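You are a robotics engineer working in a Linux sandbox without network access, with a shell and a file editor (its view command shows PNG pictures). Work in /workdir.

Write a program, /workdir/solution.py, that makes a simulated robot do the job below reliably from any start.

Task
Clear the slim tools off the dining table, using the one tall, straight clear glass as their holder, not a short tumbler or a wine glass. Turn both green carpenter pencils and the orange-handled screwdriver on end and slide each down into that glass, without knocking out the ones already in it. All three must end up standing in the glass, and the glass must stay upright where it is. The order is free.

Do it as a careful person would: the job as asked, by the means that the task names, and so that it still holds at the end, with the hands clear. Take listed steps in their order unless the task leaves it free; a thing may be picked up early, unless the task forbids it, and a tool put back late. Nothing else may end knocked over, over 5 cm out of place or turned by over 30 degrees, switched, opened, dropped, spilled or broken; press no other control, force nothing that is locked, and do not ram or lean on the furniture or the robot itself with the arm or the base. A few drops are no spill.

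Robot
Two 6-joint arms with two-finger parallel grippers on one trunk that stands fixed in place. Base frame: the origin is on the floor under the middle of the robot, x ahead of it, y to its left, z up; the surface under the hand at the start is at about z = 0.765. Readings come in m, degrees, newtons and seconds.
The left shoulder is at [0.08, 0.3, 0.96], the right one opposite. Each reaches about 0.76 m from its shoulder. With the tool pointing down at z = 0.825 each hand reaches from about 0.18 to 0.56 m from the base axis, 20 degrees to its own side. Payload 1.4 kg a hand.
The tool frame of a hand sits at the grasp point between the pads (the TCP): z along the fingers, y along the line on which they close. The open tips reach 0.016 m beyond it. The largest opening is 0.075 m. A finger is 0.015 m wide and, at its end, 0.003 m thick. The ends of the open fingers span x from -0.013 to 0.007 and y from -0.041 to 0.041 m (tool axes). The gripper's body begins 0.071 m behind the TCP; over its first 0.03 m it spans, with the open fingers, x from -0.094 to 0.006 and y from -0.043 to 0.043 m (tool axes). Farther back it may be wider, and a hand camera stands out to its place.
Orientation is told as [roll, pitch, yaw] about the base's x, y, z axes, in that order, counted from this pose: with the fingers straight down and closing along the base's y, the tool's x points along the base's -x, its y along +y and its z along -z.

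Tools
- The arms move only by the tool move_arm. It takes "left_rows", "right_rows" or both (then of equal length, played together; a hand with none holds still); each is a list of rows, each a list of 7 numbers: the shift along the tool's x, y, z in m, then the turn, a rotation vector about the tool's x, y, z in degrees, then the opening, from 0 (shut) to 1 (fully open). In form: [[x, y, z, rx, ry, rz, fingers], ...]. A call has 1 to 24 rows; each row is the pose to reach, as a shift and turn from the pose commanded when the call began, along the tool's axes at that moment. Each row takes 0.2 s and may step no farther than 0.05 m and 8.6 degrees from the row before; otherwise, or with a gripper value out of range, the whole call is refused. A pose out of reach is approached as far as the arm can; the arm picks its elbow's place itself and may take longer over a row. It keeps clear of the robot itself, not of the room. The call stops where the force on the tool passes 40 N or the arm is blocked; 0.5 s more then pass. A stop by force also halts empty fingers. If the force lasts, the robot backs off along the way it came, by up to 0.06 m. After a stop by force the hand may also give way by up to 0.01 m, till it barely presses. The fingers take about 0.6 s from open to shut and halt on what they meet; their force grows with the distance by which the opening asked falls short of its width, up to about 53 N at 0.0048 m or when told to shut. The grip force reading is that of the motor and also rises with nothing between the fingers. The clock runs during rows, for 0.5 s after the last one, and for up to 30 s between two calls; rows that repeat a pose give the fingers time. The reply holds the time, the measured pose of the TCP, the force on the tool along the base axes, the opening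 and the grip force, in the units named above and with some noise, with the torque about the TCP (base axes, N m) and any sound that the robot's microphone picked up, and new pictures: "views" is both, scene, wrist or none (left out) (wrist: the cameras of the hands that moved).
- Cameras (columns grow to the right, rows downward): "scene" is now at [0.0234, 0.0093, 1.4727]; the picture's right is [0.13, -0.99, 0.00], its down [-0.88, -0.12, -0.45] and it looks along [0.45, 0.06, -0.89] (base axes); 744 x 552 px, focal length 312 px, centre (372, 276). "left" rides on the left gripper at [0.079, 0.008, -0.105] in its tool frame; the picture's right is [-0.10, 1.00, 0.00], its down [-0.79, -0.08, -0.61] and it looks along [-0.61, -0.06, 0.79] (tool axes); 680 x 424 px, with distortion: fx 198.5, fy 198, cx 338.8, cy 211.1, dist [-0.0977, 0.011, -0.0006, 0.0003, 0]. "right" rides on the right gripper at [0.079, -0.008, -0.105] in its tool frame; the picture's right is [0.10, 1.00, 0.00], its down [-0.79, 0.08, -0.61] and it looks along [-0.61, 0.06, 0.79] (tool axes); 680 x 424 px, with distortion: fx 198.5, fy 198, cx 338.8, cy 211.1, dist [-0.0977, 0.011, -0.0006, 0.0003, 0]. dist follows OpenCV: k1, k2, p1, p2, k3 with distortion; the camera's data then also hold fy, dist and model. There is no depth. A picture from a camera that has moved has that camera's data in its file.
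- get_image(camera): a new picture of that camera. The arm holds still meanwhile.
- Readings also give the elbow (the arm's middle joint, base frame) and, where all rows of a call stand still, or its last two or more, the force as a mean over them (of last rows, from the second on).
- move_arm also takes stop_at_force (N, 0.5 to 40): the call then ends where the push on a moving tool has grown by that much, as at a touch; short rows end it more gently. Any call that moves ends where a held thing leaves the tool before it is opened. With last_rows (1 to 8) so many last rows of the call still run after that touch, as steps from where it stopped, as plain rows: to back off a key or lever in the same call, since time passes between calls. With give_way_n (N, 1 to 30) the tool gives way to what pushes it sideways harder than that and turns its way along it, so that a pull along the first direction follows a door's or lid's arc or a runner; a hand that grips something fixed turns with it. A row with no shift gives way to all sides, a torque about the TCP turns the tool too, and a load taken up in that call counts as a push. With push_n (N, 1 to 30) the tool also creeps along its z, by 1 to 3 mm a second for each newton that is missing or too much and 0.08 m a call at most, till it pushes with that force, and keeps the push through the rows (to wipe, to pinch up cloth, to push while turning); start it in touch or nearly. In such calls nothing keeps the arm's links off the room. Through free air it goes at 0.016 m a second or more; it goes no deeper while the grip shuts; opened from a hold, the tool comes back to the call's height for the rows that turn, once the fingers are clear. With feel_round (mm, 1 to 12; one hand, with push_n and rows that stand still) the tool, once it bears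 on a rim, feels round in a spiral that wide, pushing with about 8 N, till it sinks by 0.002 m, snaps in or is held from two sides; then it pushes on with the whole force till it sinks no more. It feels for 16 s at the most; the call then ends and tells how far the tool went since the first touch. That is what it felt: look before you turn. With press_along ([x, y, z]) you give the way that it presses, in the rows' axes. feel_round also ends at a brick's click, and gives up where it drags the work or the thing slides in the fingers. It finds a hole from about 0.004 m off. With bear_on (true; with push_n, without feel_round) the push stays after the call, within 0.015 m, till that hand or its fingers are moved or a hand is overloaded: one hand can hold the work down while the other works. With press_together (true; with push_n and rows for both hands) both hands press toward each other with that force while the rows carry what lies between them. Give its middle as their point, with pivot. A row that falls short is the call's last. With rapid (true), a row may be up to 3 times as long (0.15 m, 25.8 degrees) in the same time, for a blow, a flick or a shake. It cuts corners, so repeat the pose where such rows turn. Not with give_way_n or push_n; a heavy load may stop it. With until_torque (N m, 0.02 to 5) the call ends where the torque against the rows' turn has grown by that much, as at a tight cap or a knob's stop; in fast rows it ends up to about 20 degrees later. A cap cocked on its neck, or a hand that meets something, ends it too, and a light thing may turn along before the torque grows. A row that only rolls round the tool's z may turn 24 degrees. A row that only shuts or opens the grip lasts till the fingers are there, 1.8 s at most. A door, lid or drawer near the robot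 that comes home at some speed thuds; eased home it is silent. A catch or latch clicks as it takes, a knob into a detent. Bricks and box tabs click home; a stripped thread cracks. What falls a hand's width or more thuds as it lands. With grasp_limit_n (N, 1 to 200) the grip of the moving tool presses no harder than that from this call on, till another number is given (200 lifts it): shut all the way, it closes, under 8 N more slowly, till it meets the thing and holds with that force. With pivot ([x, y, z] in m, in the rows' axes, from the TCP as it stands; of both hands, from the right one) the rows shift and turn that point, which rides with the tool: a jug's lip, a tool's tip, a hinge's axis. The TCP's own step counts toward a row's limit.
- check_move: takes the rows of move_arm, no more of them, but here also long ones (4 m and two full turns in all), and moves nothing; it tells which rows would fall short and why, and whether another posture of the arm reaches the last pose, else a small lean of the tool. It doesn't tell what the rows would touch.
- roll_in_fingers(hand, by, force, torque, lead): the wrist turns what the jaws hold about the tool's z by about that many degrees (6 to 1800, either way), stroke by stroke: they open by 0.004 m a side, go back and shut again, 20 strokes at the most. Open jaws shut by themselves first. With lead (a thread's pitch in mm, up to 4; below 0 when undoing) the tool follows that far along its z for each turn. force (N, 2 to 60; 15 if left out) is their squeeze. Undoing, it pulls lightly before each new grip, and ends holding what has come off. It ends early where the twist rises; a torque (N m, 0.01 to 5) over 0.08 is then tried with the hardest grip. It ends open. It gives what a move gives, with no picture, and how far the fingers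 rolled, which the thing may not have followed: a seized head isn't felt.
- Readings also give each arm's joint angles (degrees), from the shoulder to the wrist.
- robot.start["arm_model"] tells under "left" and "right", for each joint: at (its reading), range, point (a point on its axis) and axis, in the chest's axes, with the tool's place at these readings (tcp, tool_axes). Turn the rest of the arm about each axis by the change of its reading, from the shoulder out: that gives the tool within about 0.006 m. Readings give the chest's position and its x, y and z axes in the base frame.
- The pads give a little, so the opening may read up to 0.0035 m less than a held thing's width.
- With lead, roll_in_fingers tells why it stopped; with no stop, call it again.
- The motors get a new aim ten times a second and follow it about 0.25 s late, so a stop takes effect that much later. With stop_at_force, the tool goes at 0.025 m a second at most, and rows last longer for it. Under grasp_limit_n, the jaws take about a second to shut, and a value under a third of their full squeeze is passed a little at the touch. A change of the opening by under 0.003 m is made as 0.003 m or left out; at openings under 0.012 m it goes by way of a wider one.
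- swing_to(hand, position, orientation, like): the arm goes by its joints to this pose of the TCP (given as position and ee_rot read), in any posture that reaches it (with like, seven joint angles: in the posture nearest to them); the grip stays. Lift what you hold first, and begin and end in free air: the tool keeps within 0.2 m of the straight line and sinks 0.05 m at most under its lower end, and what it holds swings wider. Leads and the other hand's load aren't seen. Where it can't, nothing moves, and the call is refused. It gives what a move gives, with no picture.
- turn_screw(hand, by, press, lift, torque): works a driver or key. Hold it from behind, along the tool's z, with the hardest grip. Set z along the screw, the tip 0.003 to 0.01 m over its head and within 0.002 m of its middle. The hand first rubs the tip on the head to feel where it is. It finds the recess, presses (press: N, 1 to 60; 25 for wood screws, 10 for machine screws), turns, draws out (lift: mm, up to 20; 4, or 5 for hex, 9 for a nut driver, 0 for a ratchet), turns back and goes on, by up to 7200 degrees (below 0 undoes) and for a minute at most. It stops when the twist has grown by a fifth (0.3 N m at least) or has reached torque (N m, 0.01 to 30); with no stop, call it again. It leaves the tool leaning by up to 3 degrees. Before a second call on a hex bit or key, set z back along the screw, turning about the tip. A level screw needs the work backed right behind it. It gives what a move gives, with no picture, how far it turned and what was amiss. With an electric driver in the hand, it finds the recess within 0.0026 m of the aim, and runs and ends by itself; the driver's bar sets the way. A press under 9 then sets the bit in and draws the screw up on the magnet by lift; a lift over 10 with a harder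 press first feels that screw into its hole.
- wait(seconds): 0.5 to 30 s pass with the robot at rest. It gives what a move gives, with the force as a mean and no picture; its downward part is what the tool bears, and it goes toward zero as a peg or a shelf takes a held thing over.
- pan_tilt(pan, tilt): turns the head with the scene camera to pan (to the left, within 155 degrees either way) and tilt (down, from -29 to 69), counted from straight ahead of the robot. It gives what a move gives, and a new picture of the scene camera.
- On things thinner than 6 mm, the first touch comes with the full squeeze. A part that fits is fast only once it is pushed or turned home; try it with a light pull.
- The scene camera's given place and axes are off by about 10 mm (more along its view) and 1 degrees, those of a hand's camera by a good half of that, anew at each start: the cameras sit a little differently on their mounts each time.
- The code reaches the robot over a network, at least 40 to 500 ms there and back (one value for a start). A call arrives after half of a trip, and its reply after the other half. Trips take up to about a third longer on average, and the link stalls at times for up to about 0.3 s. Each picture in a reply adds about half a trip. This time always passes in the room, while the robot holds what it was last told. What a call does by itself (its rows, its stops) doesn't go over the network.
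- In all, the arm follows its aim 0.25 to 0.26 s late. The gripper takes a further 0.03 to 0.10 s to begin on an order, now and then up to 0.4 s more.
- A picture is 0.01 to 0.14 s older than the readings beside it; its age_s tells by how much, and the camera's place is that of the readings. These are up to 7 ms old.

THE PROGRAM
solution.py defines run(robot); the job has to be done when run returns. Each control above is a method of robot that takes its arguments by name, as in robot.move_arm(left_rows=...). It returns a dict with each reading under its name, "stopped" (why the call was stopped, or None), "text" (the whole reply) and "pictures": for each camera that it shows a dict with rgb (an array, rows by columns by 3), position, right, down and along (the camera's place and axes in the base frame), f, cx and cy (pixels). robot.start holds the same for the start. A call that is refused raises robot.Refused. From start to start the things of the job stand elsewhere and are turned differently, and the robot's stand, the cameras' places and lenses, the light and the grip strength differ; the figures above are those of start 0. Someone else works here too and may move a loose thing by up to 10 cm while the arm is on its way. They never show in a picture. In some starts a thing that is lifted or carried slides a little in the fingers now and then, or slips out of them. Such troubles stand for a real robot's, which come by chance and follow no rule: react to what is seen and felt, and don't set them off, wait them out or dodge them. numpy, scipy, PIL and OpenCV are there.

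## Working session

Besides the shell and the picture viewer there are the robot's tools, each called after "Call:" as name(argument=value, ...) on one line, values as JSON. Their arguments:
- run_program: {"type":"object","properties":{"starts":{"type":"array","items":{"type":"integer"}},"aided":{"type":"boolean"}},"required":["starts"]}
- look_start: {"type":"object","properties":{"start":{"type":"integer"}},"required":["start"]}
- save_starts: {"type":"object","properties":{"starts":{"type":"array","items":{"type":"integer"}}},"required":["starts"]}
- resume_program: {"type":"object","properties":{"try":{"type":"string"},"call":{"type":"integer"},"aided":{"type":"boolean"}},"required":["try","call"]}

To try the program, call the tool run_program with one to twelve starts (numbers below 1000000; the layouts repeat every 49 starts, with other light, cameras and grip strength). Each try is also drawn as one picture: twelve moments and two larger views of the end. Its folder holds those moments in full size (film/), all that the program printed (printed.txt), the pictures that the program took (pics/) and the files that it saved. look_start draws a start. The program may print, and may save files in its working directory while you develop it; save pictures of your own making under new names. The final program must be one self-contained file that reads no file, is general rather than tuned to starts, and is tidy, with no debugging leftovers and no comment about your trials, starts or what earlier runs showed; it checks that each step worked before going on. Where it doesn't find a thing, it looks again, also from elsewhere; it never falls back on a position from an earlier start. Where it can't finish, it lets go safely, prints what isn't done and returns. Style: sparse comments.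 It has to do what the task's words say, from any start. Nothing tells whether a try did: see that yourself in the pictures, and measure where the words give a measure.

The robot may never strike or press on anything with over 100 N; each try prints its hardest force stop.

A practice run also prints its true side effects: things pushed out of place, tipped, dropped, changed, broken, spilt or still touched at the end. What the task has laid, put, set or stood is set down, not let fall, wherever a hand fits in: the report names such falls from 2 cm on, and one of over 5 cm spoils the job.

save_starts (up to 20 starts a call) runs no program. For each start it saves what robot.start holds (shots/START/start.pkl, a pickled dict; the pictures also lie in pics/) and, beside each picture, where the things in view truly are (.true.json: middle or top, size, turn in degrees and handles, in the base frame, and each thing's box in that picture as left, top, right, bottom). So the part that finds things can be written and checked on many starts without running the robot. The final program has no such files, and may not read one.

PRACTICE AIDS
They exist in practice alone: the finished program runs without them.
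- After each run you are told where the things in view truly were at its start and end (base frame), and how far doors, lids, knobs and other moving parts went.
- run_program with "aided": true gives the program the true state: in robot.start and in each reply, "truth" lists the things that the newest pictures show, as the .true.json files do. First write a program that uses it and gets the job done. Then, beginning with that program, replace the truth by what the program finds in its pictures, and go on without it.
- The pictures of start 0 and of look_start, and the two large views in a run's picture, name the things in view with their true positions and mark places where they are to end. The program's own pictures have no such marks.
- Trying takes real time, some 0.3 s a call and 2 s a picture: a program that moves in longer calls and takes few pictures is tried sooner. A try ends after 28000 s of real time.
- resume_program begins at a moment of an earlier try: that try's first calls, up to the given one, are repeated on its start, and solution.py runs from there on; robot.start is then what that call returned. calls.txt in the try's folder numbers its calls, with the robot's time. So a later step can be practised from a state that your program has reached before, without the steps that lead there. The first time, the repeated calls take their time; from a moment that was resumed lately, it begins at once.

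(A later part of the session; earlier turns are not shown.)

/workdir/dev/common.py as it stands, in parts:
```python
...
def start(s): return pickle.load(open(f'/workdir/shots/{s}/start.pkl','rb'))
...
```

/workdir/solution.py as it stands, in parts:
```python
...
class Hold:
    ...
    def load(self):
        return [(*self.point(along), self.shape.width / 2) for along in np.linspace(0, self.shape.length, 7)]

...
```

View /workdir/dev/a.png

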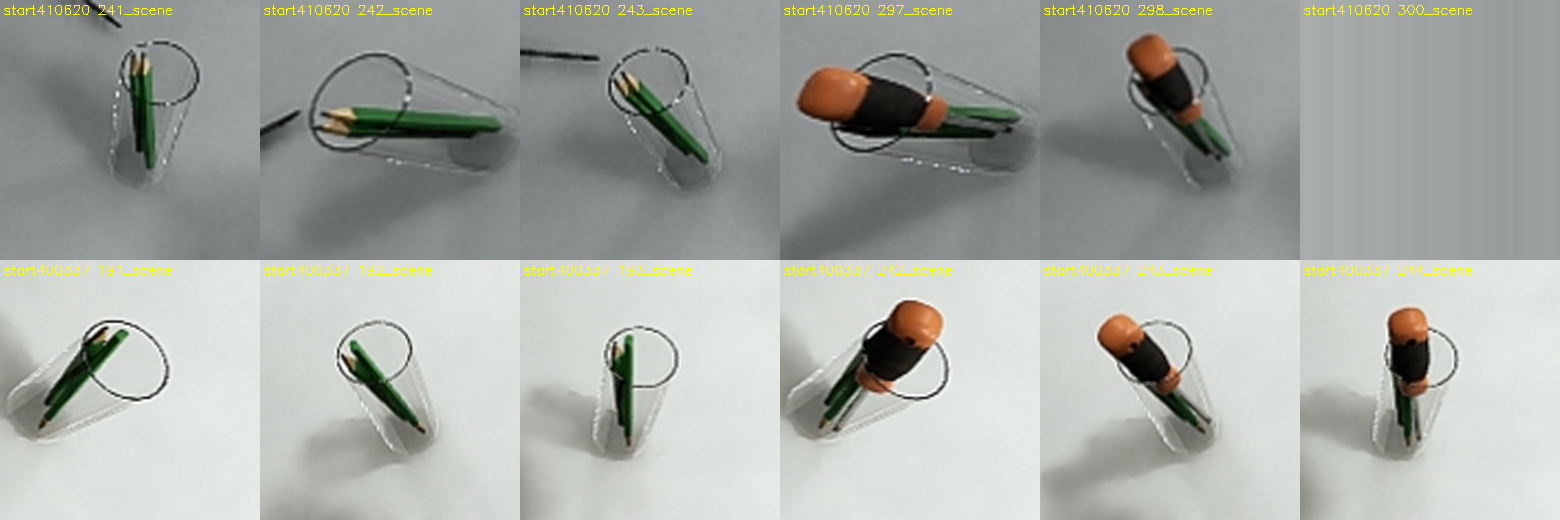

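View /workdir/runs/034_start252311/film.png

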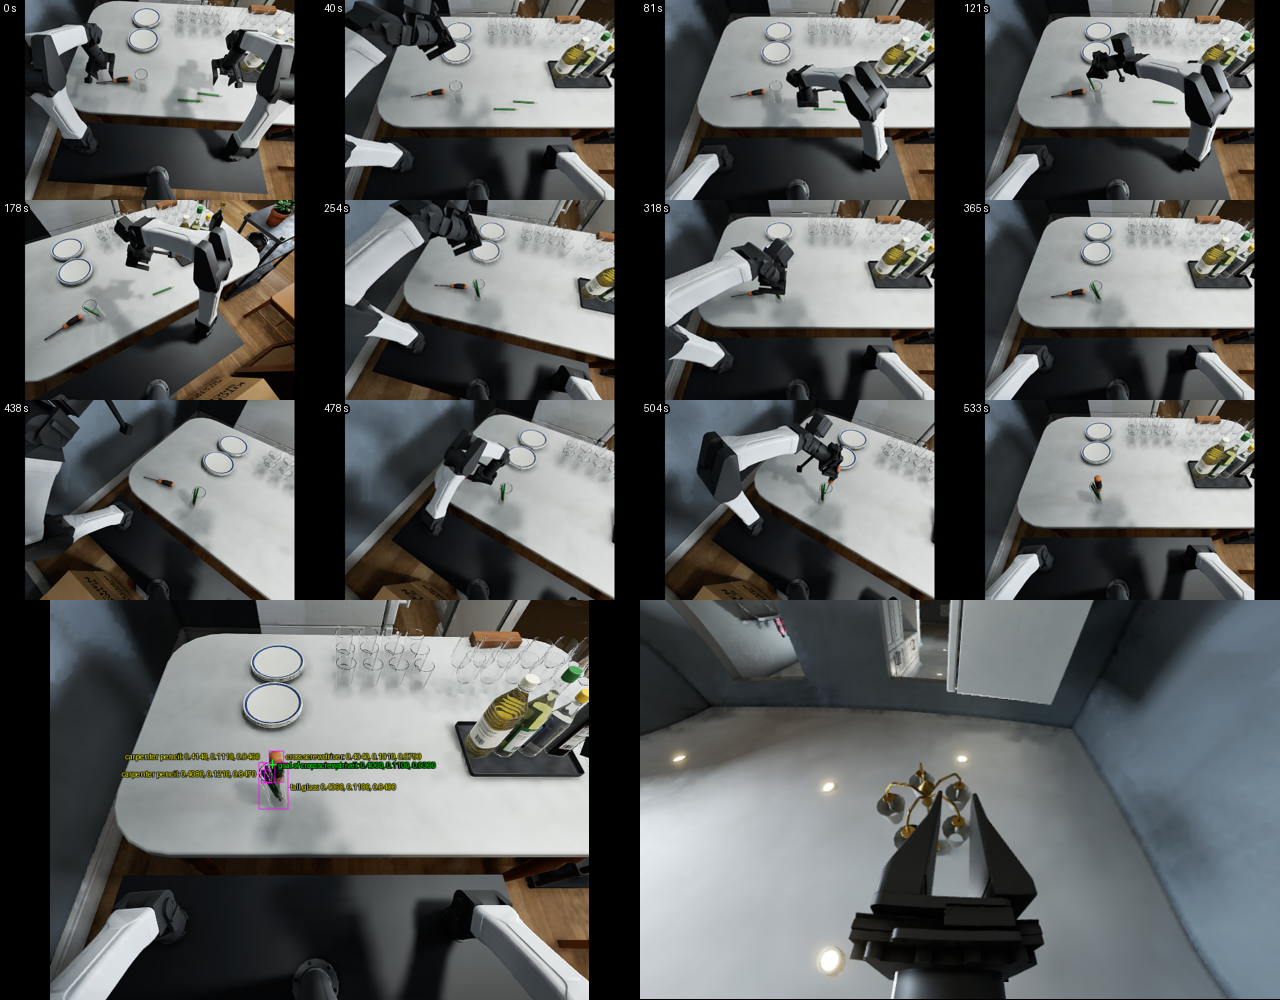

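```bash
cd /workdir; sed -n '/def park/,/def approach/p' solution.py; cat src/p5_arm.py; python3 - <<'E'
import cv2,numpy as np,json
d='/workdir/runs/034_start252311/pics/'
ims=[cv2.imread(d+f) for f in ['168_left.png','171_left.png','186_left.png','193_left.png']]
for f in ['163_left','168_left','171_left','186_left','190_left','193_left']:
    j=json.load(open(d+f+'.json')); print(f,np.round(j['position'],4),np.round(j['along'],3),np.round(j['right'],3))
cv2.imwrite('/workdir/dev/a.png',np.vstack([np.hstack(ims[:2]),np.hstack(ims[2:])]))
E
```

```text
    def park(self, arm):
        if np.abs(arm.q - PARKED).max() > 0.1:
            arm.follow(self.room.route(arm.hand, arm.q, PARKED, max(arm.width, arm.opening)))

    def travel(self, arm, goal, opening=None, load=()):
        for other in self.arms.values():
            if other is not arm:
                self.park(other)
        if opening is not None:
            arm.opening = opening
        arm.follow(self.room.route(arm.hand, arm.q, goal, max(arm.width, arm.opening), load))
        self.belief.loosen(arm.hand + " offset", 0.003)

    def pose(self, arm):
        return self.belief.tool_pose(arm.hand, arm.q)

    def glide(self, arm, place, axes=None, pace=0.7, in_air=True):
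        """Moves the hand in a straight line; returns by how much it missed the place."""
        start, start_axes = self.pose(arm)
        swing = Rotation.from_matrix(start_axes.T @ (start_axes if axes is None else axes)).as_rotvec()
        share = np.linspace(0, 1, 9)[1:, None]
        path, slack = self.belief.solve(arm.hand, start + share * (place - start),
                                        start_axes @ Rotation.from_rotvec(share * swing).as_matrix())
        if slack.min() < -0.05:
            raise Trouble(f"the {arm.hand} hand cannot reach there")
        arm.follow(path, pace, in_air)
        return self.pose(arm)[0] - place

    def withdraw(self, arm, shift):
        """Moves away by shift, or rises by the shoulder where that is out of reach."""
        place, axes = self.pose(arm)
        if self.belief.solve(arm.hand, place + shift, axes)[1] > 0.01:
            self.glide(arm, place + shift)
        else:
            reach = max(np.linalg.norm((place - mount(arm.hand))[:2]), 0.2)
            arm.follow([arm.q - np.eye(6)[1] * shift[2] / reach], 0.7)

    def touch_table(self, arm, place, axes):
        """Lowers the hand in small steps till it no longer follows."""
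        before = np.inf
        for depth in np.arange(0, 0.025, 0.003):
            lag = self.glide(arm, place - depth * UP, axes, 0.4, in_air=False)[2]
            if lag > max(0.003, before + 0.0018):
                return
            before = lag
        raise Trouble("the table was not felt")

    # Handling

    def hold(self, state=None):
        return Hold(self.carried.kind, (state or self.belief)["hold"])

    def held_point(self, along, state):
        place, axes = self.belief.tool_pose(self.carried.arm.hand, self.carried.arm.q, state)
        return place + apply(axes, self.hold(state).point(along))

    def foot(self):
        place, axes = self.pose(self.carried.arm)
        return place + axes @ self.hold().foot()[0]

    def check_grip(self):
        if self.carried.arm.width < EMPTY:
            raise Trouble(f"the {self.carried.kind} is not in the fingers")

    def see_tool(self, tool, arm):
        seen = (tool.name in self.notice(self.picture(arm.hand))
                or tool.name in self.notice(self.head_picture(tool.marks(self.belief)[0])))
        tool.missed = not seen
        return seen

    def approach(self, tool):
# Motion

class Arm:
    """Plays joint paths as rows and makes up for the friction and droop of the joints."""

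    def __init__(self, robot, hand):
        self.robot, self.hand = robot, hand
        self.read(robot.start)
        self.aim, self.way, self.droop = self.q.copy(), np.zeros(6), np.zeros(6)
        self.opening, self.settled = WIDEST, True

    def read(self, reply):
        self.q, self.width = joints(self.hand, reply), reply[self.hand + "_width"]

    def play(self, aims):
        place, axes = forward(self.hand, self.aim)
        places, turns = forward(self.hand, aims)
        rows = np.c_[(places - place) @ axes, Rotation.from_matrix(axes.T @ turns).as_rotvec(degrees=True),
                     np.full(len(aims), self.opening / WIDEST)]
        reply = self.robot.move_arm(**{self.hand + "_rows": rows.tolist()})
        trace_reply(self, reply, aims[-1])
        self.read(reply)
        moved, self.aim, self.settled = np.any(aims != self.aim), aims[-1], False
        short = "out of reach" in reply["text"] or np.linalg.norm(forward(self.hand, self.q)[0] - places[-1]) > 0.04
        if reply["stopped"] or short:
            self.aim, self.way, self.droop = self.q.copy(), np.zeros(6), np.zeros(6)
            if not reply["stopped"]:
                # A swing to where the hand already is makes that the commanded pose again.
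                reply = self.robot.swing_to(hand=self.hand, position=reply[self.hand + "_position"],
                                            orientation=reply[self.hand + "_ee_rot"],
                                            like=reply[self.hand + "_joint angles"])
                trace_note(reply)
            if reply["stopped"] or moved:
                raise Trouble(f"the {self.hand} arm was stopped: {reply['stopped'] or 'it fell short'}")

    def settle(self):
        """Lets the soft joints come to rest."""
        if not self.settled:
            reply = self.robot.wait(seconds=2)
            trace_note(reply)
            self.read(reply)
            self.settled = True

    def grip(self, opening):
        self.opening = float(np.clip(opening, 0, WIDEST))
        self.play(np.tile(self.aim, (3, 1)))

    def follow(self, path, pace=1.0, in_air=True):
        """Goes through these joint readings."""
        path = np.vstack([self.q, path])
        path = np.vstack([np.linspace(a, b, 2 + int(np.abs(b - a).max() / 0.02))[1:] for a, b in zip(path, path[1:])])
        aims, way = [self.aim], self.way
        for q, step in zip(path, np.diff(np.vstack([self.q, path]), axis=0)):
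            way = np.clip(way + step / 0.002, -1, 1)
            aims.append(np.clip(q + FRICTION * way + self.droop, LOWEST + 0.005, HIGHEST - 0.005))
        aims = np.array(aims)
        places, axes = forward(self.hand, aims)
        turns = Rotation.from_matrix(np.swapaxes(axes[:-1], 1, 2) @ axes[1:]).magnitude()
        efforts = np.maximum.reduce([np.linalg.norm(np.diff(places, axis=0), axis=1) / 0.03, turns / 0.09,
                                     np.abs(np.diff(aims, axis=0)).max(1) / 0.1]) / pace
        efforts = np.r_[0, np.cumsum(efforts + 1e-9)]
        calls = int(efforts[-1] / 22) + 1
        share = np.linspace(0, 1, int(efforts[-1] / calls) + 2)[1:]
        share = np.r_[share - np.sin(2 * np.pi * share) / (4 * np.pi), 1]
        for call in range(calls):
            self.play(vector(*(np.interp((call + share) * efforts[-1] / calls, efforts, a) for a in aims.T)))
        self.way = way
        if in_air:
            self.droop = np.clip(self.aim - self.q - FRICTION * way, -0.05, 0.05)


163_left [0.2755 0.2366 1.0644] [ 0.755 -0.454 -0.472] [0.608 0.755 0.246]
168_left [0.4409 0.2152 0.9607] [-0.01   0.309 -0.951] [-0.999 -0.038 -0.002]
171_left [0.4456 0.2138 0.9191] [-0.004  0.308 -0.951] [-0.999 -0.04  -0.009]
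186_left [0.4462 0.3628 0.911 ] [ 0.025 -0.837 -0.547] [ 1.    0.03 -0.  ]
190_left [0.439  0.3571 0.8737] [ 0.103 -0.836 -0.538] [0.994 0.108 0.022]
193_left [0.4381 0.3631 0.8731] [ 0.109 -0.835 -0.539] [0.993 0.115 0.024]
```

View /workdir/dev/a.png

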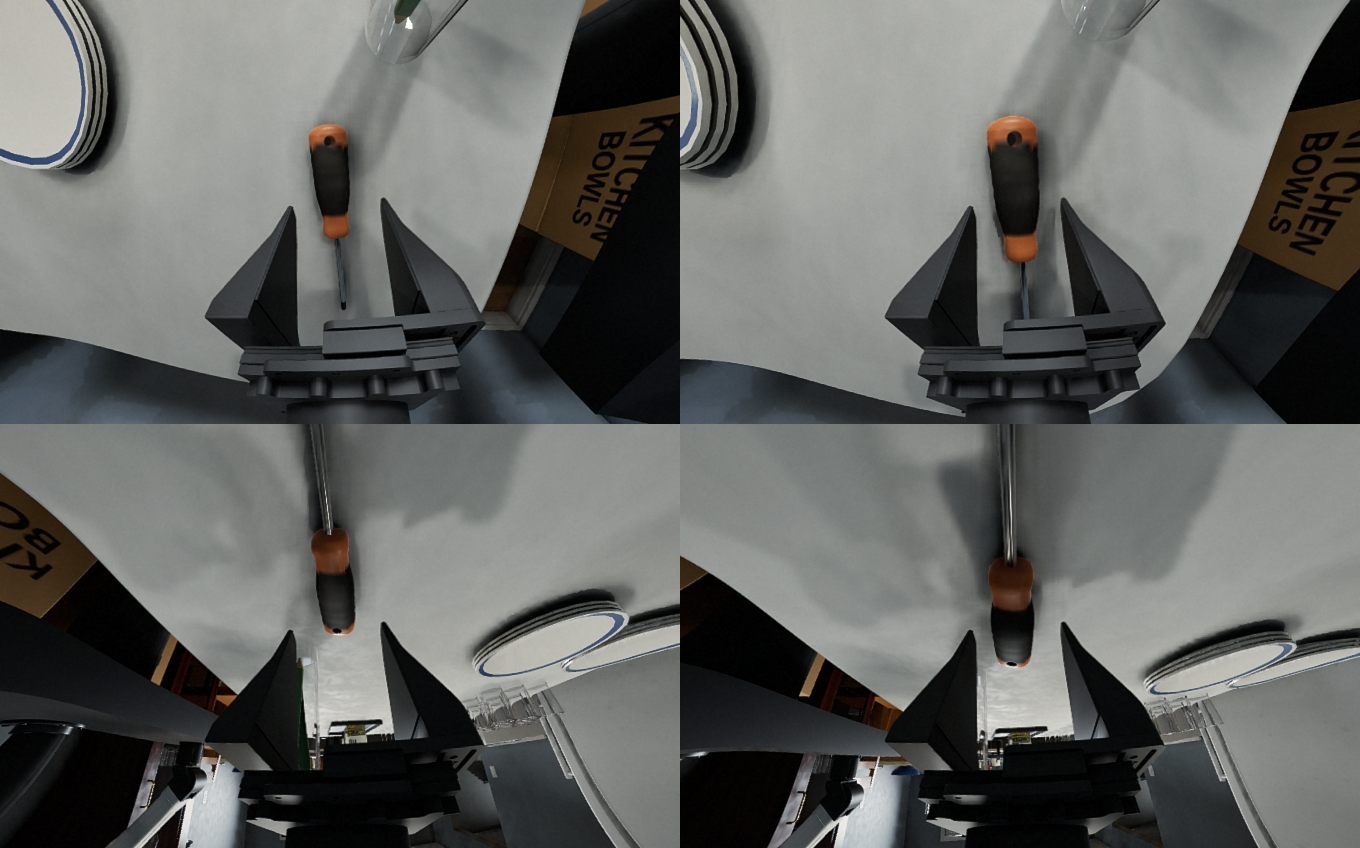

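```bash
cd /workdir; cat > solution.py <<'E'
def run(robot):
    print(robot.start["text"])
E
```

```text
(no output)
```

Call:
resume_program(try="034_start252311", call=144)

```text
start 252311: the program ran to its end; ended at 349 s after 0 calls; force stops 1, the hardest at 40 N; side effects: none; picture: runs/035_start252311/film.png
truly, at the start (base frame, m): carpenter pencil middle [0.344, -0.164, 0.768], turned -91.0 degrees; tall glass middle [0.406, 0.11, 0.84], turned -2.0 degrees; carpenter pencil middle [0.39, -0.281, 0.768], turned -94.0 degrees; cross screwdriver middle [0.44, 0.297, 0.78], turned 100.0 degrees; vegetable oil bottle middle [0.6, -0.536, 0.905], turned 101.0 degrees; lid middle [0.6, -0.536, 1.036], turned 101.0 degrees; elderflower bottle middle [0.6, -0.624, 0.918], turned 109.0 degrees; blue-rimmed plate middle [0.785, 0.15, 0.786], turned 89.0 degrees; bottle tray middle [0.6, -0.67, 0.775], turned 90.0 degrees; blue-rimmed plate middle [0.784, 0.15, 0.78], turned 91.0 degrees; blue-rimmed plate middle [0.784, 0.151, 0.773], turned 91.0 degrees
truly, at the end (base frame, m): carpenter pencil middle [0.408, 0.121, 0.847], turned -85.0 degrees; tall glass middle [0.406, 0.11, 0.84], turned -2.0 degrees; carpenter pencil middle [0.411, 0.112, 0.846], turned -125.0 degrees; cross screwdriver middle [0.44, 0.297, 0.78], turned 100.0 degrees; blue-rimmed plate middle [0.784, 0.15, 0.78], turned 91.0 degrees; blue-rimmed plate middle [0.784, 0.151, 0.773], turned 91.0 degrees; blue-rimmed plate middle [0.785, 0.15, 0.786], turned 89.0 degrees
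time: 348.7
left_position: [0.4421, 0.2516, 0.7794]
left_ee_rot: [2.8, 20.3, 97.9]
left_force: [-0.7, 0.1, 0.8]
left_moment: [-0.03, 0.01, 0.0]
left_width: 0.0609
left_finger_force: 0.1
left_joint angles: [-7.7, 41.0, 0.0, 103.8, 38.1, 69.7, 89.2]
left_elbow: [0.251, 0.3261, 1.159]
right_position: [0.3017, -0.3022, 1.3841]
right_ee_rot: [179.9, -74.8, 179.6]
right_force: [0.0, 0.6, 0.8]
right_moment: [0.0, -0.01, -0.02]
right_width: 0.0228
right_finger_force: 0.1
right_joint angles: [-0.4, -40.5, 0.0, 90.7, 24.6, 90.1, 0.0]
right_elbow: [-0.091, -0.2989, 1.1611]
left joints allow a turn about the tool's z of: [210.0, -20.0]
chest position: [0.0001, 0.0001, 0.9601]
chest axes: [[1.0, 0.0, 0.0], [0.0, 1.0, 0.0], [0.0, 0.0, 1.0]]
head pan, tilt: [0.1, 62.1]
stops so far: 1, the hardest at 40 N
stopped in row 3 (left hand): the force on the tool passed its limit at 40 N (the readings are from after the stop); the commanded pose is now the measured one
```

Call:
resume_program(try="034_start252311", call=142)

```text
start 252311: the program ran to its end; ended at 347 s after 0 calls; force stops 0; side effects: none; picture: runs/036_start252311/film.png
truly, at the start (base frame, m): carpenter pencil middle [0.344, -0.164, 0.768], turned -91.0 degrees; tall glass middle [0.406, 0.11, 0.84], turned -2.0 degrees; carpenter pencil middle [0.39, -0.281, 0.768], turned -94.0 degrees; cross screwdriver middle [0.44, 0.297, 0.78], turned 100.0 degrees; vegetable oil bottle middle [0.6, -0.536, 0.905], turned 101.0 degrees; lid middle [0.6, -0.536, 1.036], turned 101.0 degrees; elderflower bottle middle [0.6, -0.624, 0.918], turned 109.0 degrees; blue-rimmed plate middle [0.785, 0.15, 0.786], turned 89.0 degrees; bottle tray middle [0.6, -0.67, 0.775], turned 90.0 degrees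; blue-rimmed plate middle [0.784, 0.15, 0.78], turned 91.0 degrees; blue-rimmed plate middle [0.784, 0.151, 0.773], turned 91.0 degrees
truly, at the end (base frame, m): carpenter pencil middle [0.408, 0.121, 0.847], turned -85.0 degrees; tall glass middle [0.406, 0.11, 0.84], turned -2.0 degrees; carpenter pencil middle [0.411, 0.112, 0.846], turned -125.0 degrees; cross screwdriver middle [0.44, 0.297, 0.78], turned 100.0 degrees; blue-rimmed plate middle [0.784, 0.15, 0.78], turned 91.0 degrees; blue-rimmed plate middle [0.784, 0.151, 0.773], turned 91.0 degrees; blue-rimmed plate middle [0.785, 0.15, 0.786], turned 89.0 degrees
time: 347.0
left_position: [0.4454, 0.254, 0.7938]
left_ee_rot: [1.5, 19.8, 98.1]
left_force: [-0.8, 0.5, 2.2]
left_mean force: [-0.67, 0.76, 1.64]
left_moment: [0.02, 0.04, 0.0]
left_width: 0.0609
left_finger_force: 0.0
left_joint angles: [-7.8, 38.5, 0.0, 103.9, 39.2, 70.2, 89.7]
left_elbow: [0.243, 0.3249, 1.1669]
right_position: [0.3019, -0.3019, 1.3842]
right_ee_rot: [179.8, -74.8, 179.7]
right_force: [0.1, -0.1, -0.2]
right_mean force: [0.16, 0.18, 0.45]
right_moment: [0.0, -0.01, -0.01]
right_width: 0.0228
right_finger_force: 0.1
right_joint angles: [-0.4, -40.5, 0.0, 90.7, 24.6, 90.1, 0.0]
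right_elbow: [-0.0909, -0.2991, 1.1609]
chest position: [0.0001, 0.0001, 0.9601]
chest axes: [[1.0, 0.0, 0.0], [0.0, 1.0, 0.0], [0.0, 0.0, 1.0]]
head pan, tilt: [0.1, 62.1]
```

```bash
cd /workdir; cp dev/final_033.py solution.py; wc -l solution.py
```

```text
1736 solution.py
```

```bash
cd /workdir; cat src/p1_kin.py src/p2_vis.py | grep -v "^\s*trace"
```

```text
# Arm model

SIDE = {"left": 1.0, "right": -1.0}
UPPER, FORE, WRIST, HAND, CRANK = 0.264, (0.245, 0.0, 0.06), 0.074, 0.1663, 0.044
LINKS = ((1, (0, 0, UPPER)), (1, FORE), (1, (WRIST, 0, 0)), (2, (0, 0, 0)), (0, (HAND, 0, -CRANK)))
MASSES = ((1.4, (0, 0, 0.132)), (1.0, (0.122, 0, 0.03)), (0.45, (0.037, 0, 0)), (0.35, (0.03, 0, 0)),
          (0.7, (0.076, 0, -0.014)))
TOOL_AXES = np.array([[0.0, 0, 1], [0, 1, 0], [-1, 0, 0]])
LOWEST, HIGHEST = np.radians([[-148, -88, -88, -88, -88, -118], [148, 118, 85, 88, 88, 118]])
FRICTION = np.radians([0.2, 0.55, 0.42, 0.27, 0.32, 0.33])
PARKED, BOWED = np.radians([[0, -40, 0, 25, 0, 0], [0, 25, -55, 20, 0, 0]])
WIDEST = 0.075
CAMERA, GAZE = np.array([0.079, 0.0, -0.105]), np.array([-0.5, 0.0, 0.866])
PLATE_LOW, PLATE_HIGH = np.array([-0.07, -0.42, 0.83]), np.array([0.165, 0.42, 0.87])

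# Balls (x, y, z, radius) that cover the links, keyed by their frame in chain().
LINK_BALLS = {
    0: [(0, 0, z, 0.05) for z in (0.13, 0.2, 0.264)],
    1: [(x, 0, 0.06, 0.045) for x in (0.0, 0.06, 0.12, 0.18, 0.245)],
    2: [(WRIST, 0, z, 0.035) for z in (0.0, 0.035, 0.07)],
    5: [(-0.044, 0, -0.16, 0.035), (-0.044, 0, -0.12, 0.035), (0.088, 0, -0.119, 0.027), (0.03, 0, -0.12, 0.015)]
       + [(x, y, -0.082, 0.018) for x in (-0.078, -0.044, -0.01) for y in (-0.027, 0.027)],
}
FINGER_BALLS = np.array([(0, 0.001, 0.01, 0.006), (-0.008, 0.002, -0.004, 0.012), (-0.016, 0.005, -0.028, 0.02),
                         (-0.05, 0.008, -0.05, 0.018), (-0.014, 0.01, -0.056, 0.02), (-0.08, 0.008, -0.062, 0.014)])
LINK_COUNT = sum(map(len, LINK_BALLS.values()))


def joints(hand, reply):
    a, side = reply[hand + "_joint angles"], SIDE[hand]
    return np.radians([-side * a[0], a[1], a[3] - 90, a[4], side * (a[5] - 90), -side * a[6]])


def mount(hand):
    return np.array([0.06, 0.3 * SIDE[hand], 0.96])


def chain(hand, q):
    """Place and axes of each link from the upper arm out; the last is the tool's."""
    axes = turn(2, q[..., 0])
    place = mount(hand) + 0.02 * axes[..., 0]
    frames = []
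    for i, (axis, link) in enumerate(LINKS, 1):
        axes = axes @ turn(axis, q[..., i])
        frames.append((place, axes))
        place = place + axes @ link
    return frames + [(place, axes @ TOOL_AXES)]


def forward(hand, q):
    return chain(hand, q)[-1]


def inverse(hand, place, axes):
    """Joint angles for a tool pose, and their slack to the nearest limit (below 0: out of reach)."""
    wrist = place - CRANK * axes[..., 0] - HAND * axes[..., 2] - mount(hand)
    swing = np.arctan2(wrist[..., 1], wrist[..., 0])
    rest = turn(2, -swing) @ axes @ TOOL_AXES.T
    pitch = np.arctan2(-rest[..., 2, 0], rest[..., 0, 0])
    x = np.hypot(wrist[..., 0], wrist[..., 1]) - 0.02 - WRIST * np.cos(pitch)
    z = wrist[..., 2] + WRIST * np.sin(pitch)
    fore = np.linalg.norm(FORE)
    cosine = np.clip((x * x + z * z - UPPER ** 2 - fore ** 2) / (2 * UPPER * fore), -1, 1)
    bend = np.arccos(cosine)
    shoulder = np.arctan2(x, z) - np.arctan2(fore * np.sin(bend), UPPER + fore * cosine)
    elbow = bend - np.arctan2(FORE[0], FORE[2])
    q = vector(swing, shoulder, elbow, (pitch - shoulder - elbow + np.pi) % (2 * np.pi) - np.pi,
               np.arcsin(np.clip(rest[..., 1, 0], -1, 1)), np.arctan2(-rest[..., 1, 2], rest[..., 1, 1]))
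    return q, np.minimum(np.minimum(q - LOWEST, HIGHEST - q).min(-1), (bend - 0.15) / 2)


def gravity(hand, q):
    """Torque of the arm's weight on each joint."""
    frames = chain(hand, q)
    torque = np.zeros(np.shape(q))
    for k, (mass, centre) in enumerate(MASSES):
        point = frames[k][0] + frames[k][1] @ centre
        for j in range(k + 1):
            place, axes = frames[j]
            torque[..., j + 1] += dot(np.cross(point - place, -9.81 * mass * UP), axes[..., LINKS[j][0]])
    return torque


def balls(hand, q, width, load=()):
    """Centres and radii of balls over the links, then the fingers, then the load."""
    frames = chain(hand, q)
    fingers = FINGER_BALLS + (0, width / 2, 0, 0)
    groups = list(LINK_BALLS.items()) + [(5, fingers), (5, fingers * (1, -1, 1, 1)), (5, load)]
    groups = [(frames[k], np.reshape(group, (-1, 4))) for k, group in groups]
    centres = [place[..., None, :] + group[:, :3] @ np.swapaxes(axes, -1, -2) for (place, axes), group in groups]
    return np.concatenate(centres, -2), np.concatenate([group[:, 3] for _, group in groups])


def hand_axes(ahead, above, tilt):
    """Tool axes with the camera's side toward ahead and the fingers tilted toward it from straight down."""
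    cos, sin = np.cos(tilt)[..., None], np.sin(tilt)[..., None]
    x, z = cos * ahead + sin * above, sin * ahead - cos * above
    return np.stack([x, np.cross(z, x), z], -1)


# Pictures

# marks: the butt's end first; clear: which marks are in plain view; sure: evidence for that order;
# cut: one end goes on behind the robot.
Sighting = namedtuple("Sighting", "kind marks clear sure cut", defaults=[False])


class View:
    """A picture with its camera. eye and axes begin as told and are corrected later."""

    def __init__(self, reply, camera, arms):
        picture = reply["pictures"][camera]
        self.camera = camera
        self.q = {hand: arm.q for hand, arm in arms.items()}
        self.width = {hand: arm.width for hand, arm in arms.items()}
        u, _, vt = np.linalg.svd(vector(picture["right"], picture["down"], picture["along"]))
        self.told = self.eye, self.axes = np.array(picture["position"], float), u @ vt
        self.focal = np.array([picture["f"], picture.get("fy", picture["f"])], float)
        self.centre = np.array([picture["cx"], picture["cy"]], float)
        self.lens = np.array(picture.get("dist", np.zeros(5)), float)
        rgb = np.asarray(picture["rgb"])[..., :3].astype(np.float32)
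        self.size = np.array(rgb.shape[1::-1])
        top, low = rgb.max(2), rgb.min(2)
        plain = (top - low < 0.35 * top) & (top > np.percentile(top, 80)) & (top < 250)
        rgb /= np.median(rgb[plain], axis=0) if plain.sum() > 500 else 160
        self.grey = rgb.mean(2)
        red, green, blue = cv2.split(cv2.GaussianBlur(rgb, (0, 0), 0.6))
        top, low = np.maximum.reduce([red, green, blue]), np.minimum.reduce([red, green, blue])
        self.green = (green - np.maximum(red, blue)) / (green + 0.2)
        self.orange = (red - np.maximum(green, blue)) / (red + 0.2)
        self.green_or_wood = (green - blue) / (top + 0.1)
        self.bare = ((low > 0.25) & (top - low < 0.25 * top)).astype(np.float32)
        self.white = ((low > 0.43) & (top - low < 0.14 * top)).astype(np.float32)

    def distort(self, n):
        k1, k2, p1, p2, k3 = self.lens
        x, y = n[..., 0], n[..., 1]
        r2 = x * x + y * y
        gain = 1 + r2 * (k1 + r2 * (k2 + r2 * k3))
        return vector(x * gain + 2 * p1 * x * y + p2 * (r2 + 2 * x * x),
                      y * gain + p1 * (r2 + 2 * y * y) + 2 * p2 * x * y)

    def project(self, points):
        local = (points - self.eye) @ self.axes
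        n = np.clip(local[..., :2] / np.maximum(local[..., 2:], 1e-6), -4, 4)
        return self.distort(n) * self.focal + self.centre

    def rays(self, pixels):
        """Directions in the camera's own axes."""
        n = bent = np.clip((pixels - self.centre) / self.focal, -2.2, 2.2)
        for _ in range(14 if self.lens.any() else 0):
            n = n + bent - self.distort(n)
        return unit(vector(n[..., 0], n[..., 1], 1.0))

    def shows(self, points, margin=3):
        pixels = self.project(points)
        return np.all((pixels > margin) & (pixels < self.size - 1 - margin), -1)

    def sample(self, image, points):
        pixels = self.project(points)
        return ndimage.map_coordinates(image, [pixels[..., 1], pixels[..., 0]], order=1, mode="nearest")


class Plane:
    """A plane in space on which a picture is measured; unwanted tells which of its points to leave out."""

    def __init__(self, view, origin, normal, unwanted=lambda points: np.zeros(points.shape[:-1], bool)):
        self.view, self.origin, self.normal, self.unwanted = view, origin, normal, unwanted

    def points(self, pixels):
        rays = self.view.rays(pixels) @ self.view.axes.T
        reach = (self.origin - self.view.eye) @ self.normal / (rays @ self.normal + 1e-9)
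        return self.view.eye + rays * np.where(reach > 0, reach, 1e3)[..., None]

    def across(self, way):
        return np.cross(self.normal, way)

    def patches(self, image, faint, strong):
        """Points of each patch of one colour, out to half its strength."""
        count, labels, stats, _ = cv2.connectedComponentsWithStats((image > faint).astype(np.uint8))
        for label in np.nonzero(stats[1:count, 4] >= 8)[0] + 1:
            x, y, w, h = stats[label, :4]
            rows, columns = np.nonzero(labels[y:y + h, x:x + w] == label)
            values = image[rows + y, columns + x]
            peak = np.percentile(values, 85)
            points = self.points(vector(columns + x, rows + y)[values > 0.52 * peak])
            points = points[~self.unwanted(points)]
            if len(points) and peak > strong and np.linalg.norm(points - self.view.eye, axis=1).max() < 1.4:
                yield points

    def strips(self, points):
        """Splits a patch into straight strips; gives the middle, way and points of each."""
        for _ in range(3):
            if len(points) < 12:
                return
            way = main_axis(points)
            own = np.ones(len(points), bool)
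            if np.ptp(points @ self.across(way)) > 0.026:
                angles = np.radians(np.arange(0, 180, 2))[:, None]
                offsets = (np.cos(angles) * way + np.sin(angles) * self.across(way)) @ points.T
                offsets -= offsets.min(1, keepdims=True)
                counts = [np.convolve(np.bincount((row / 0.002).astype(int)), np.ones(8)) for row in offsets]
                best = np.argmax([c.max() for c in counts])
                own = np.abs(offsets[best] - (counts[best].argmax() - 3) * 0.002) < 0.0095
            if own.sum() >= 12:
                yield points[own].mean(0), main_axis(points[own]), points[own]
            points = points[~own]


def main_axis(points):
    return np.linalg.svd(points - points.mean(0), full_matrices=False)[2][0]


def spread(values):
    return np.diff(np.percentile(values, [3, 97]))[0]


def find_pencils(plane):
    view, found = plane.view, []
    for patch in sorted(plane.patches(view.green, 0.07, 0.11), key=len, reverse=True):
        for middle, way, points in plane.strips(patch):
            along, side = (points - middle) @ way, plane.across(way)
            known = any(to_segment(middle, *marks) < 0.006 for marks in found)
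            if known or not (0.03 < np.ptp(along) < 0.19 and spread(points @ side) < 0.024):
                continue
            steps = np.arange(along.min() - 0.05, along.max() + 0.05, 0.0005)
            lanes = np.linspace(-0.003, 0.003, 5)[:, None] * side
            profile = view.sample(view.green, middle + steps[:, None, None] * way + lanes).mean(1)
            painted = steps[profile > 0.45 * np.percentile(profile[100:-100], 70)]
            painted = max(np.split(painted, np.nonzero(np.diff(painted) > 0.007)[0] + 1), key=len)
            if len(painted) < 40:
                continue
            marks = middle + painted[[0, -1], None] * way
            beyond = marks[:, None] + np.array([-1, 1])[:, None, None] * np.linspace(0.004, 0.012, 5)[:, None] * way
            beside = np.concatenate([beyond + 0.012 * side, beyond - 0.012 * side], 1)
            wood = view.sample(view.orange, beyond).mean(1) - view.sample(view.orange, beside).mean(1)
            full = np.ptp(painted) > 0.96 * np.ptp(SHAPES["pencil"].marks)
            covered = hidden(view, marks) & ~full
            lit = view.sample(view.grey, beyond[:, :3]).mean(1) > 0.25
            clear = view.shows(beyond[:, 0]) & (full | lit) & ~covered
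            lead = np.diff(np.where((view.sample(view.bare, beside).mean(1) > 0.6) & ~covered, wood - 0.03, 0))[0]
            order = slice(None, None, 1 if lead > 0 else -1)
            found.append(marks)
            yield Sighting("pencil", marks[order], clear[order], min(abs(lead) / 0.05, 2) * np.all(clear | covered),
                           covered.any() and clear.any())


def shaft_ridge(plane, lines):
    """How much darker than both its sides each point of these lines is."""
    view = plane.view
    side = 0.007 * plane.across(unit(lines[..., -1:, :] - lines[..., :1, :]))
    left, core, right = (view.sample(view.grey, lines + k * side) for k in (-1, 0, 1))
    beside = np.minimum(left, right)
    ridge = np.clip((beside - core) / (beside + 0.2), -0.1, 0.3)
    return ridge * (view.shows(lines) & (view.sample(view.green, lines) < 0.05) & ~plane.unwanted(lines))


def find_shaft(plane, cap, way, fan=12, aside=4):
    """Strength and points of the best thin line from within aside mm of a cap and fan degrees of way."""
    angles = np.radians(np.arange(-fan, fan + 0.1, 0.5))[:, None, None, None]
    ways = np.cos(angles) * way + np.sin(angles) * plane.across(way)
    roots = cap + 0.001 * np.arange(-aside, aside + 1)[:, None, None] * plane.across(way)
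    lines = (roots + ways * np.linspace(0.03, 0.1, 24)[:, None]).reshape(-1, 24, 3)
    ridge = shaft_ridge(plane, lines).mean(-1)
    return ridge.max(), lines[ridge.argmax()]


def find_caps(plane):
    return [p for p in plane.patches(plane.view.orange, 0.2, 0.24) if 0.012 < np.linalg.norm(np.ptp(p, axis=0)) < 0.085]


def find_screwdrivers(plane):
    view = plane.view
    for pair in combinations(find_caps(plane), 2):
        marks = np.array([cap.mean(0) for cap in pair])
        way = unit(marks[1] - marks[0])
        handle = view.sample(view.grey, np.linspace(*marks, 16)[5:-5])
        if 0.055 < np.linalg.norm(marks[1] - marks[0]) < 0.12 and np.median(handle) < 0.42:
            shafts = find_shaft(plane, marks[0], -way)[0], find_shaft(plane, marks[1], way)[0]
            girths = [spread(cap @ plane.across(way)) for cap in pair]
            lead = (shafts[1] - shafts[0]) / 0.08 + (girths[0] - girths[1]) / 0.008
            clear = np.array([view.shows(cap, 1).all() for cap in pair])
            order = slice(None, None, 1 if lead > 0 else -1)
            yield Sighting("screwdriver", marks[order], clear[order], min(abs(lead), 2) * clear.all())


def find_blades(plane, way):
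    """Sightings of a screwdriver's front cap and tip, for one that points about along way."""
    view = plane.view
    for cap in find_caps(plane):
        strength, line = find_shaft(plane, cap.mean(0), way, 45, 4 if view.camera in SIDE else 13)
        if strength > 0.05:
            ahead = unit(line[-1] - line[0])
            root = line[0] + ahead * ((cap.mean(0) - line[0]) @ ahead)
            line = line[0] + ahead * np.arange(0, 0.15, 0.001)[:, None]
            ridge = shaft_ridge(plane, line)
            end = np.cumsum(ridge[:-20] - 0.5 * strength).argmax()
            beyond = slice(end + 6, end + 20)
            tip = (view.shows(line[beyond]).all() and ridge[beyond].mean() < 0.2 * strength
                   and view.sample(view.grey, line[beyond]).min() > 0.4 and ridge[:end + 1].mean() > 0.08
                   and view.sample(view.green, line[end:end + 20]).max() < 0.05)
            if end > 25:
                yield Sighting("screwdriver", np.array([root, line[end]]), np.array([True, tip]), 0)


FINDERS = {"pencil": find_pencils, "screwdriver": find_screwdrivers}


def find_lying(view, kind):
    """Slim sightings that have bare table on both sides."""
    shape = SHAPES[kind]
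    plane = Plane(view, (TABLE + shape.height) * UP, UP)
    for sighting in FINDERS[kind](plane):
        a, b = sighting.marks
        line, side = np.linspace(a, b, 12), plane.across(unit(b - a))
        bare = view.sample(view.bare, line + np.array([-1, 1])[:, None, None] * (shape.width / 2 + 0.015) * side)
        green = view.sample(view.green, line + np.arange(-0.04, 0.04, 0.001)[:, None, None] * side).mean(1)
        if bare.mean() > 0.45 and np.sum(green > max(green.max() / 2, 0.05)) < 36:
            yield sighting


def is_whole(sighting):
    first, last = SHAPES[sighting.kind].marks
    ratio = np.linalg.norm(sighting.marks[1] - sighting.marks[0]) / (last - first)
    return sighting.clear.all() and 0.85 < ratio < 1.2


def find_rims(view, low, high, least=0.3):
    """Dark rings of the rim's size at the rim's height, as (score, middle), the best first."""
    step, gap, spokes = 0.00125, 0.0035, 20
    radii = RIM_RADIUS * (np.linspace(0.88, 1.12, 7) if view.camera in SIDE else np.ones(1))
    pad = int((radii[-1] + gap) / step) + 3
    xs, ys = (np.arange(low[i] - pad * step, high[i] + pad * step, step) for i in (0, 1))
    pixels = view.project(vector(xs[:, None], ys[None], RIM)).astype(np.float32)
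    flat = cv2.GaussianBlur(cv2.remap(np.log(view.grey + 0.1), pixels, None, cv2.INTER_CUBIC), (0, 0), 0.7)

    def shifted(image, by):
        matrix = np.float32([[1, 0, by[1] / step], [0, 1, by[0] / step]])
        return cv2.warpAffine(image, matrix, image.shape[::-1], flags=cv2.INTER_LINEAR | cv2.WARP_INVERSE_MAP)

    scores = np.zeros(radii.shape + flat.shape, np.float32)
    for way in level(np.arange(spokes) * np.pi / spokes):
        ridge = np.clip((np.minimum(shifted(flat, gap * way), shifted(flat, -gap * way)) - flat) / 0.07, -0.5, 1)
        scores += [(shifted(ridge, radius * way) + shifted(ridge, -radius * way)) / (2 * spokes) for radius in radii]
    score, xs, ys = scores.max(0)[pad:-pad, pad:-pad], xs[pad:-pad], ys[pad:-pad]
    peaks = (score >= cv2.dilate(score, np.ones((25, 25), np.uint8))) & (score > least)
    return sorted(((score[i, j], vector(xs[i], ys[j], RIM)) for i, j in np.argwhere(peaks)), key=lambda r: -r[0])


def find_standing(view, glass, most):
    """Foot and top, from the glass's axis, of each pencil that shows in the glass from above."""
    x, y = np.meshgrid(*[np.arange(-0.027, 0.0271, 0.003)] * 2)
    spots = vector(x, y, 0)[np.hypot(x, y) < 0.026]
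    feet, tops = np.moveaxis(list(product(spots + GLASS_FLOOR * UP, spots + RIM * UP)), 1, 0)
    lows = Plane(view, RIM * UP, UP).points(view.project(glass + 0.9 * feet + 0.1 * tops))
    lines = lows[:, None] + np.linspace(0, 1, 12)[:, None] * (glass + tops - lows)[:, None]
    paint = view.sample(cv2.GaussianBlur(np.clip(view.green_or_wood / 0.14 - 1, -0.5, 0.5), (0, 0), 1.5), lines)
    lengths, found = np.linalg.norm(lines[:, -1] - lows, axis=1), []
    # A pencil stands straight, or else it leans on the wall.
    unlikely = np.clip(0.022 - np.hypot(*tops.T[:2]), 0, np.hypot(*(tops - feet).T[:2]))
    for _ in range(most):
        score = paint.mean(1) * (lengths + 0.012) - 0.15 * unlikely
        best = score.argmax()
        if score[best] < 0.001:
            break
        found.append((feet[best], tops[best]))
        spent = to_segment(lines, lows[best], lines[best, -1] + 1e-6) < 0.0075
        paint = np.where(spent, np.minimum(paint, -0.05), paint)
    return found


def shows_handle(view, glass):
    """Whether an orange cap shows over the glass."""
    x, y, z = np.meshgrid(*[np.arange(-0.03, 0.031, 0.005)] * 2, RIM + np.arange(0.045, 0.07, 0.005))
    return np.mean(view.sample(view.orange, glass + vector(x, y, z)) > 0.2) > 0.03


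def find_fingertip(view, expected):
    """Pixel of the end of a dark finger against the table, or None."""
    left, top = np.round(expected).astype(int) - 36
    patch = cv2.GaussianBlur(view.grey[top:top + 96, left:left + 72], (0, 0), 0.6)
    patch = cv2.resize(patch, None, fx=4, fy=4, interpolation=cv2.INTER_LINEAR)
    dark, light = np.percentile(patch[-80:], 15), np.median(patch[:200])
    for _ in range(2):
        shade = patch < (dark + light) / 2
        if not shade[-1].any():
            return None
        labels = cv2.connectedComponents(shade.astype(np.uint8))[1]
        finger = labels == np.bincount(labels[-1][shade[-1]]).argmax()
        rows, columns = np.nonzero(finger)
        row = rows.min()
        column = columns[rows <= row + 8].mean()
        if not 24 <= row <= 300:
            return None
        light = np.median(patch[row - 24:row - 8, max(int(column) - 16, 0):int(column) + 16])
    if light > 1.5 * dark + 0.05 and 8 < finger[row + 24].sum() < 56:
        return np.array([left + (column - 1.5) / 4, top + (row - 1.5) / 4])
    return None
```

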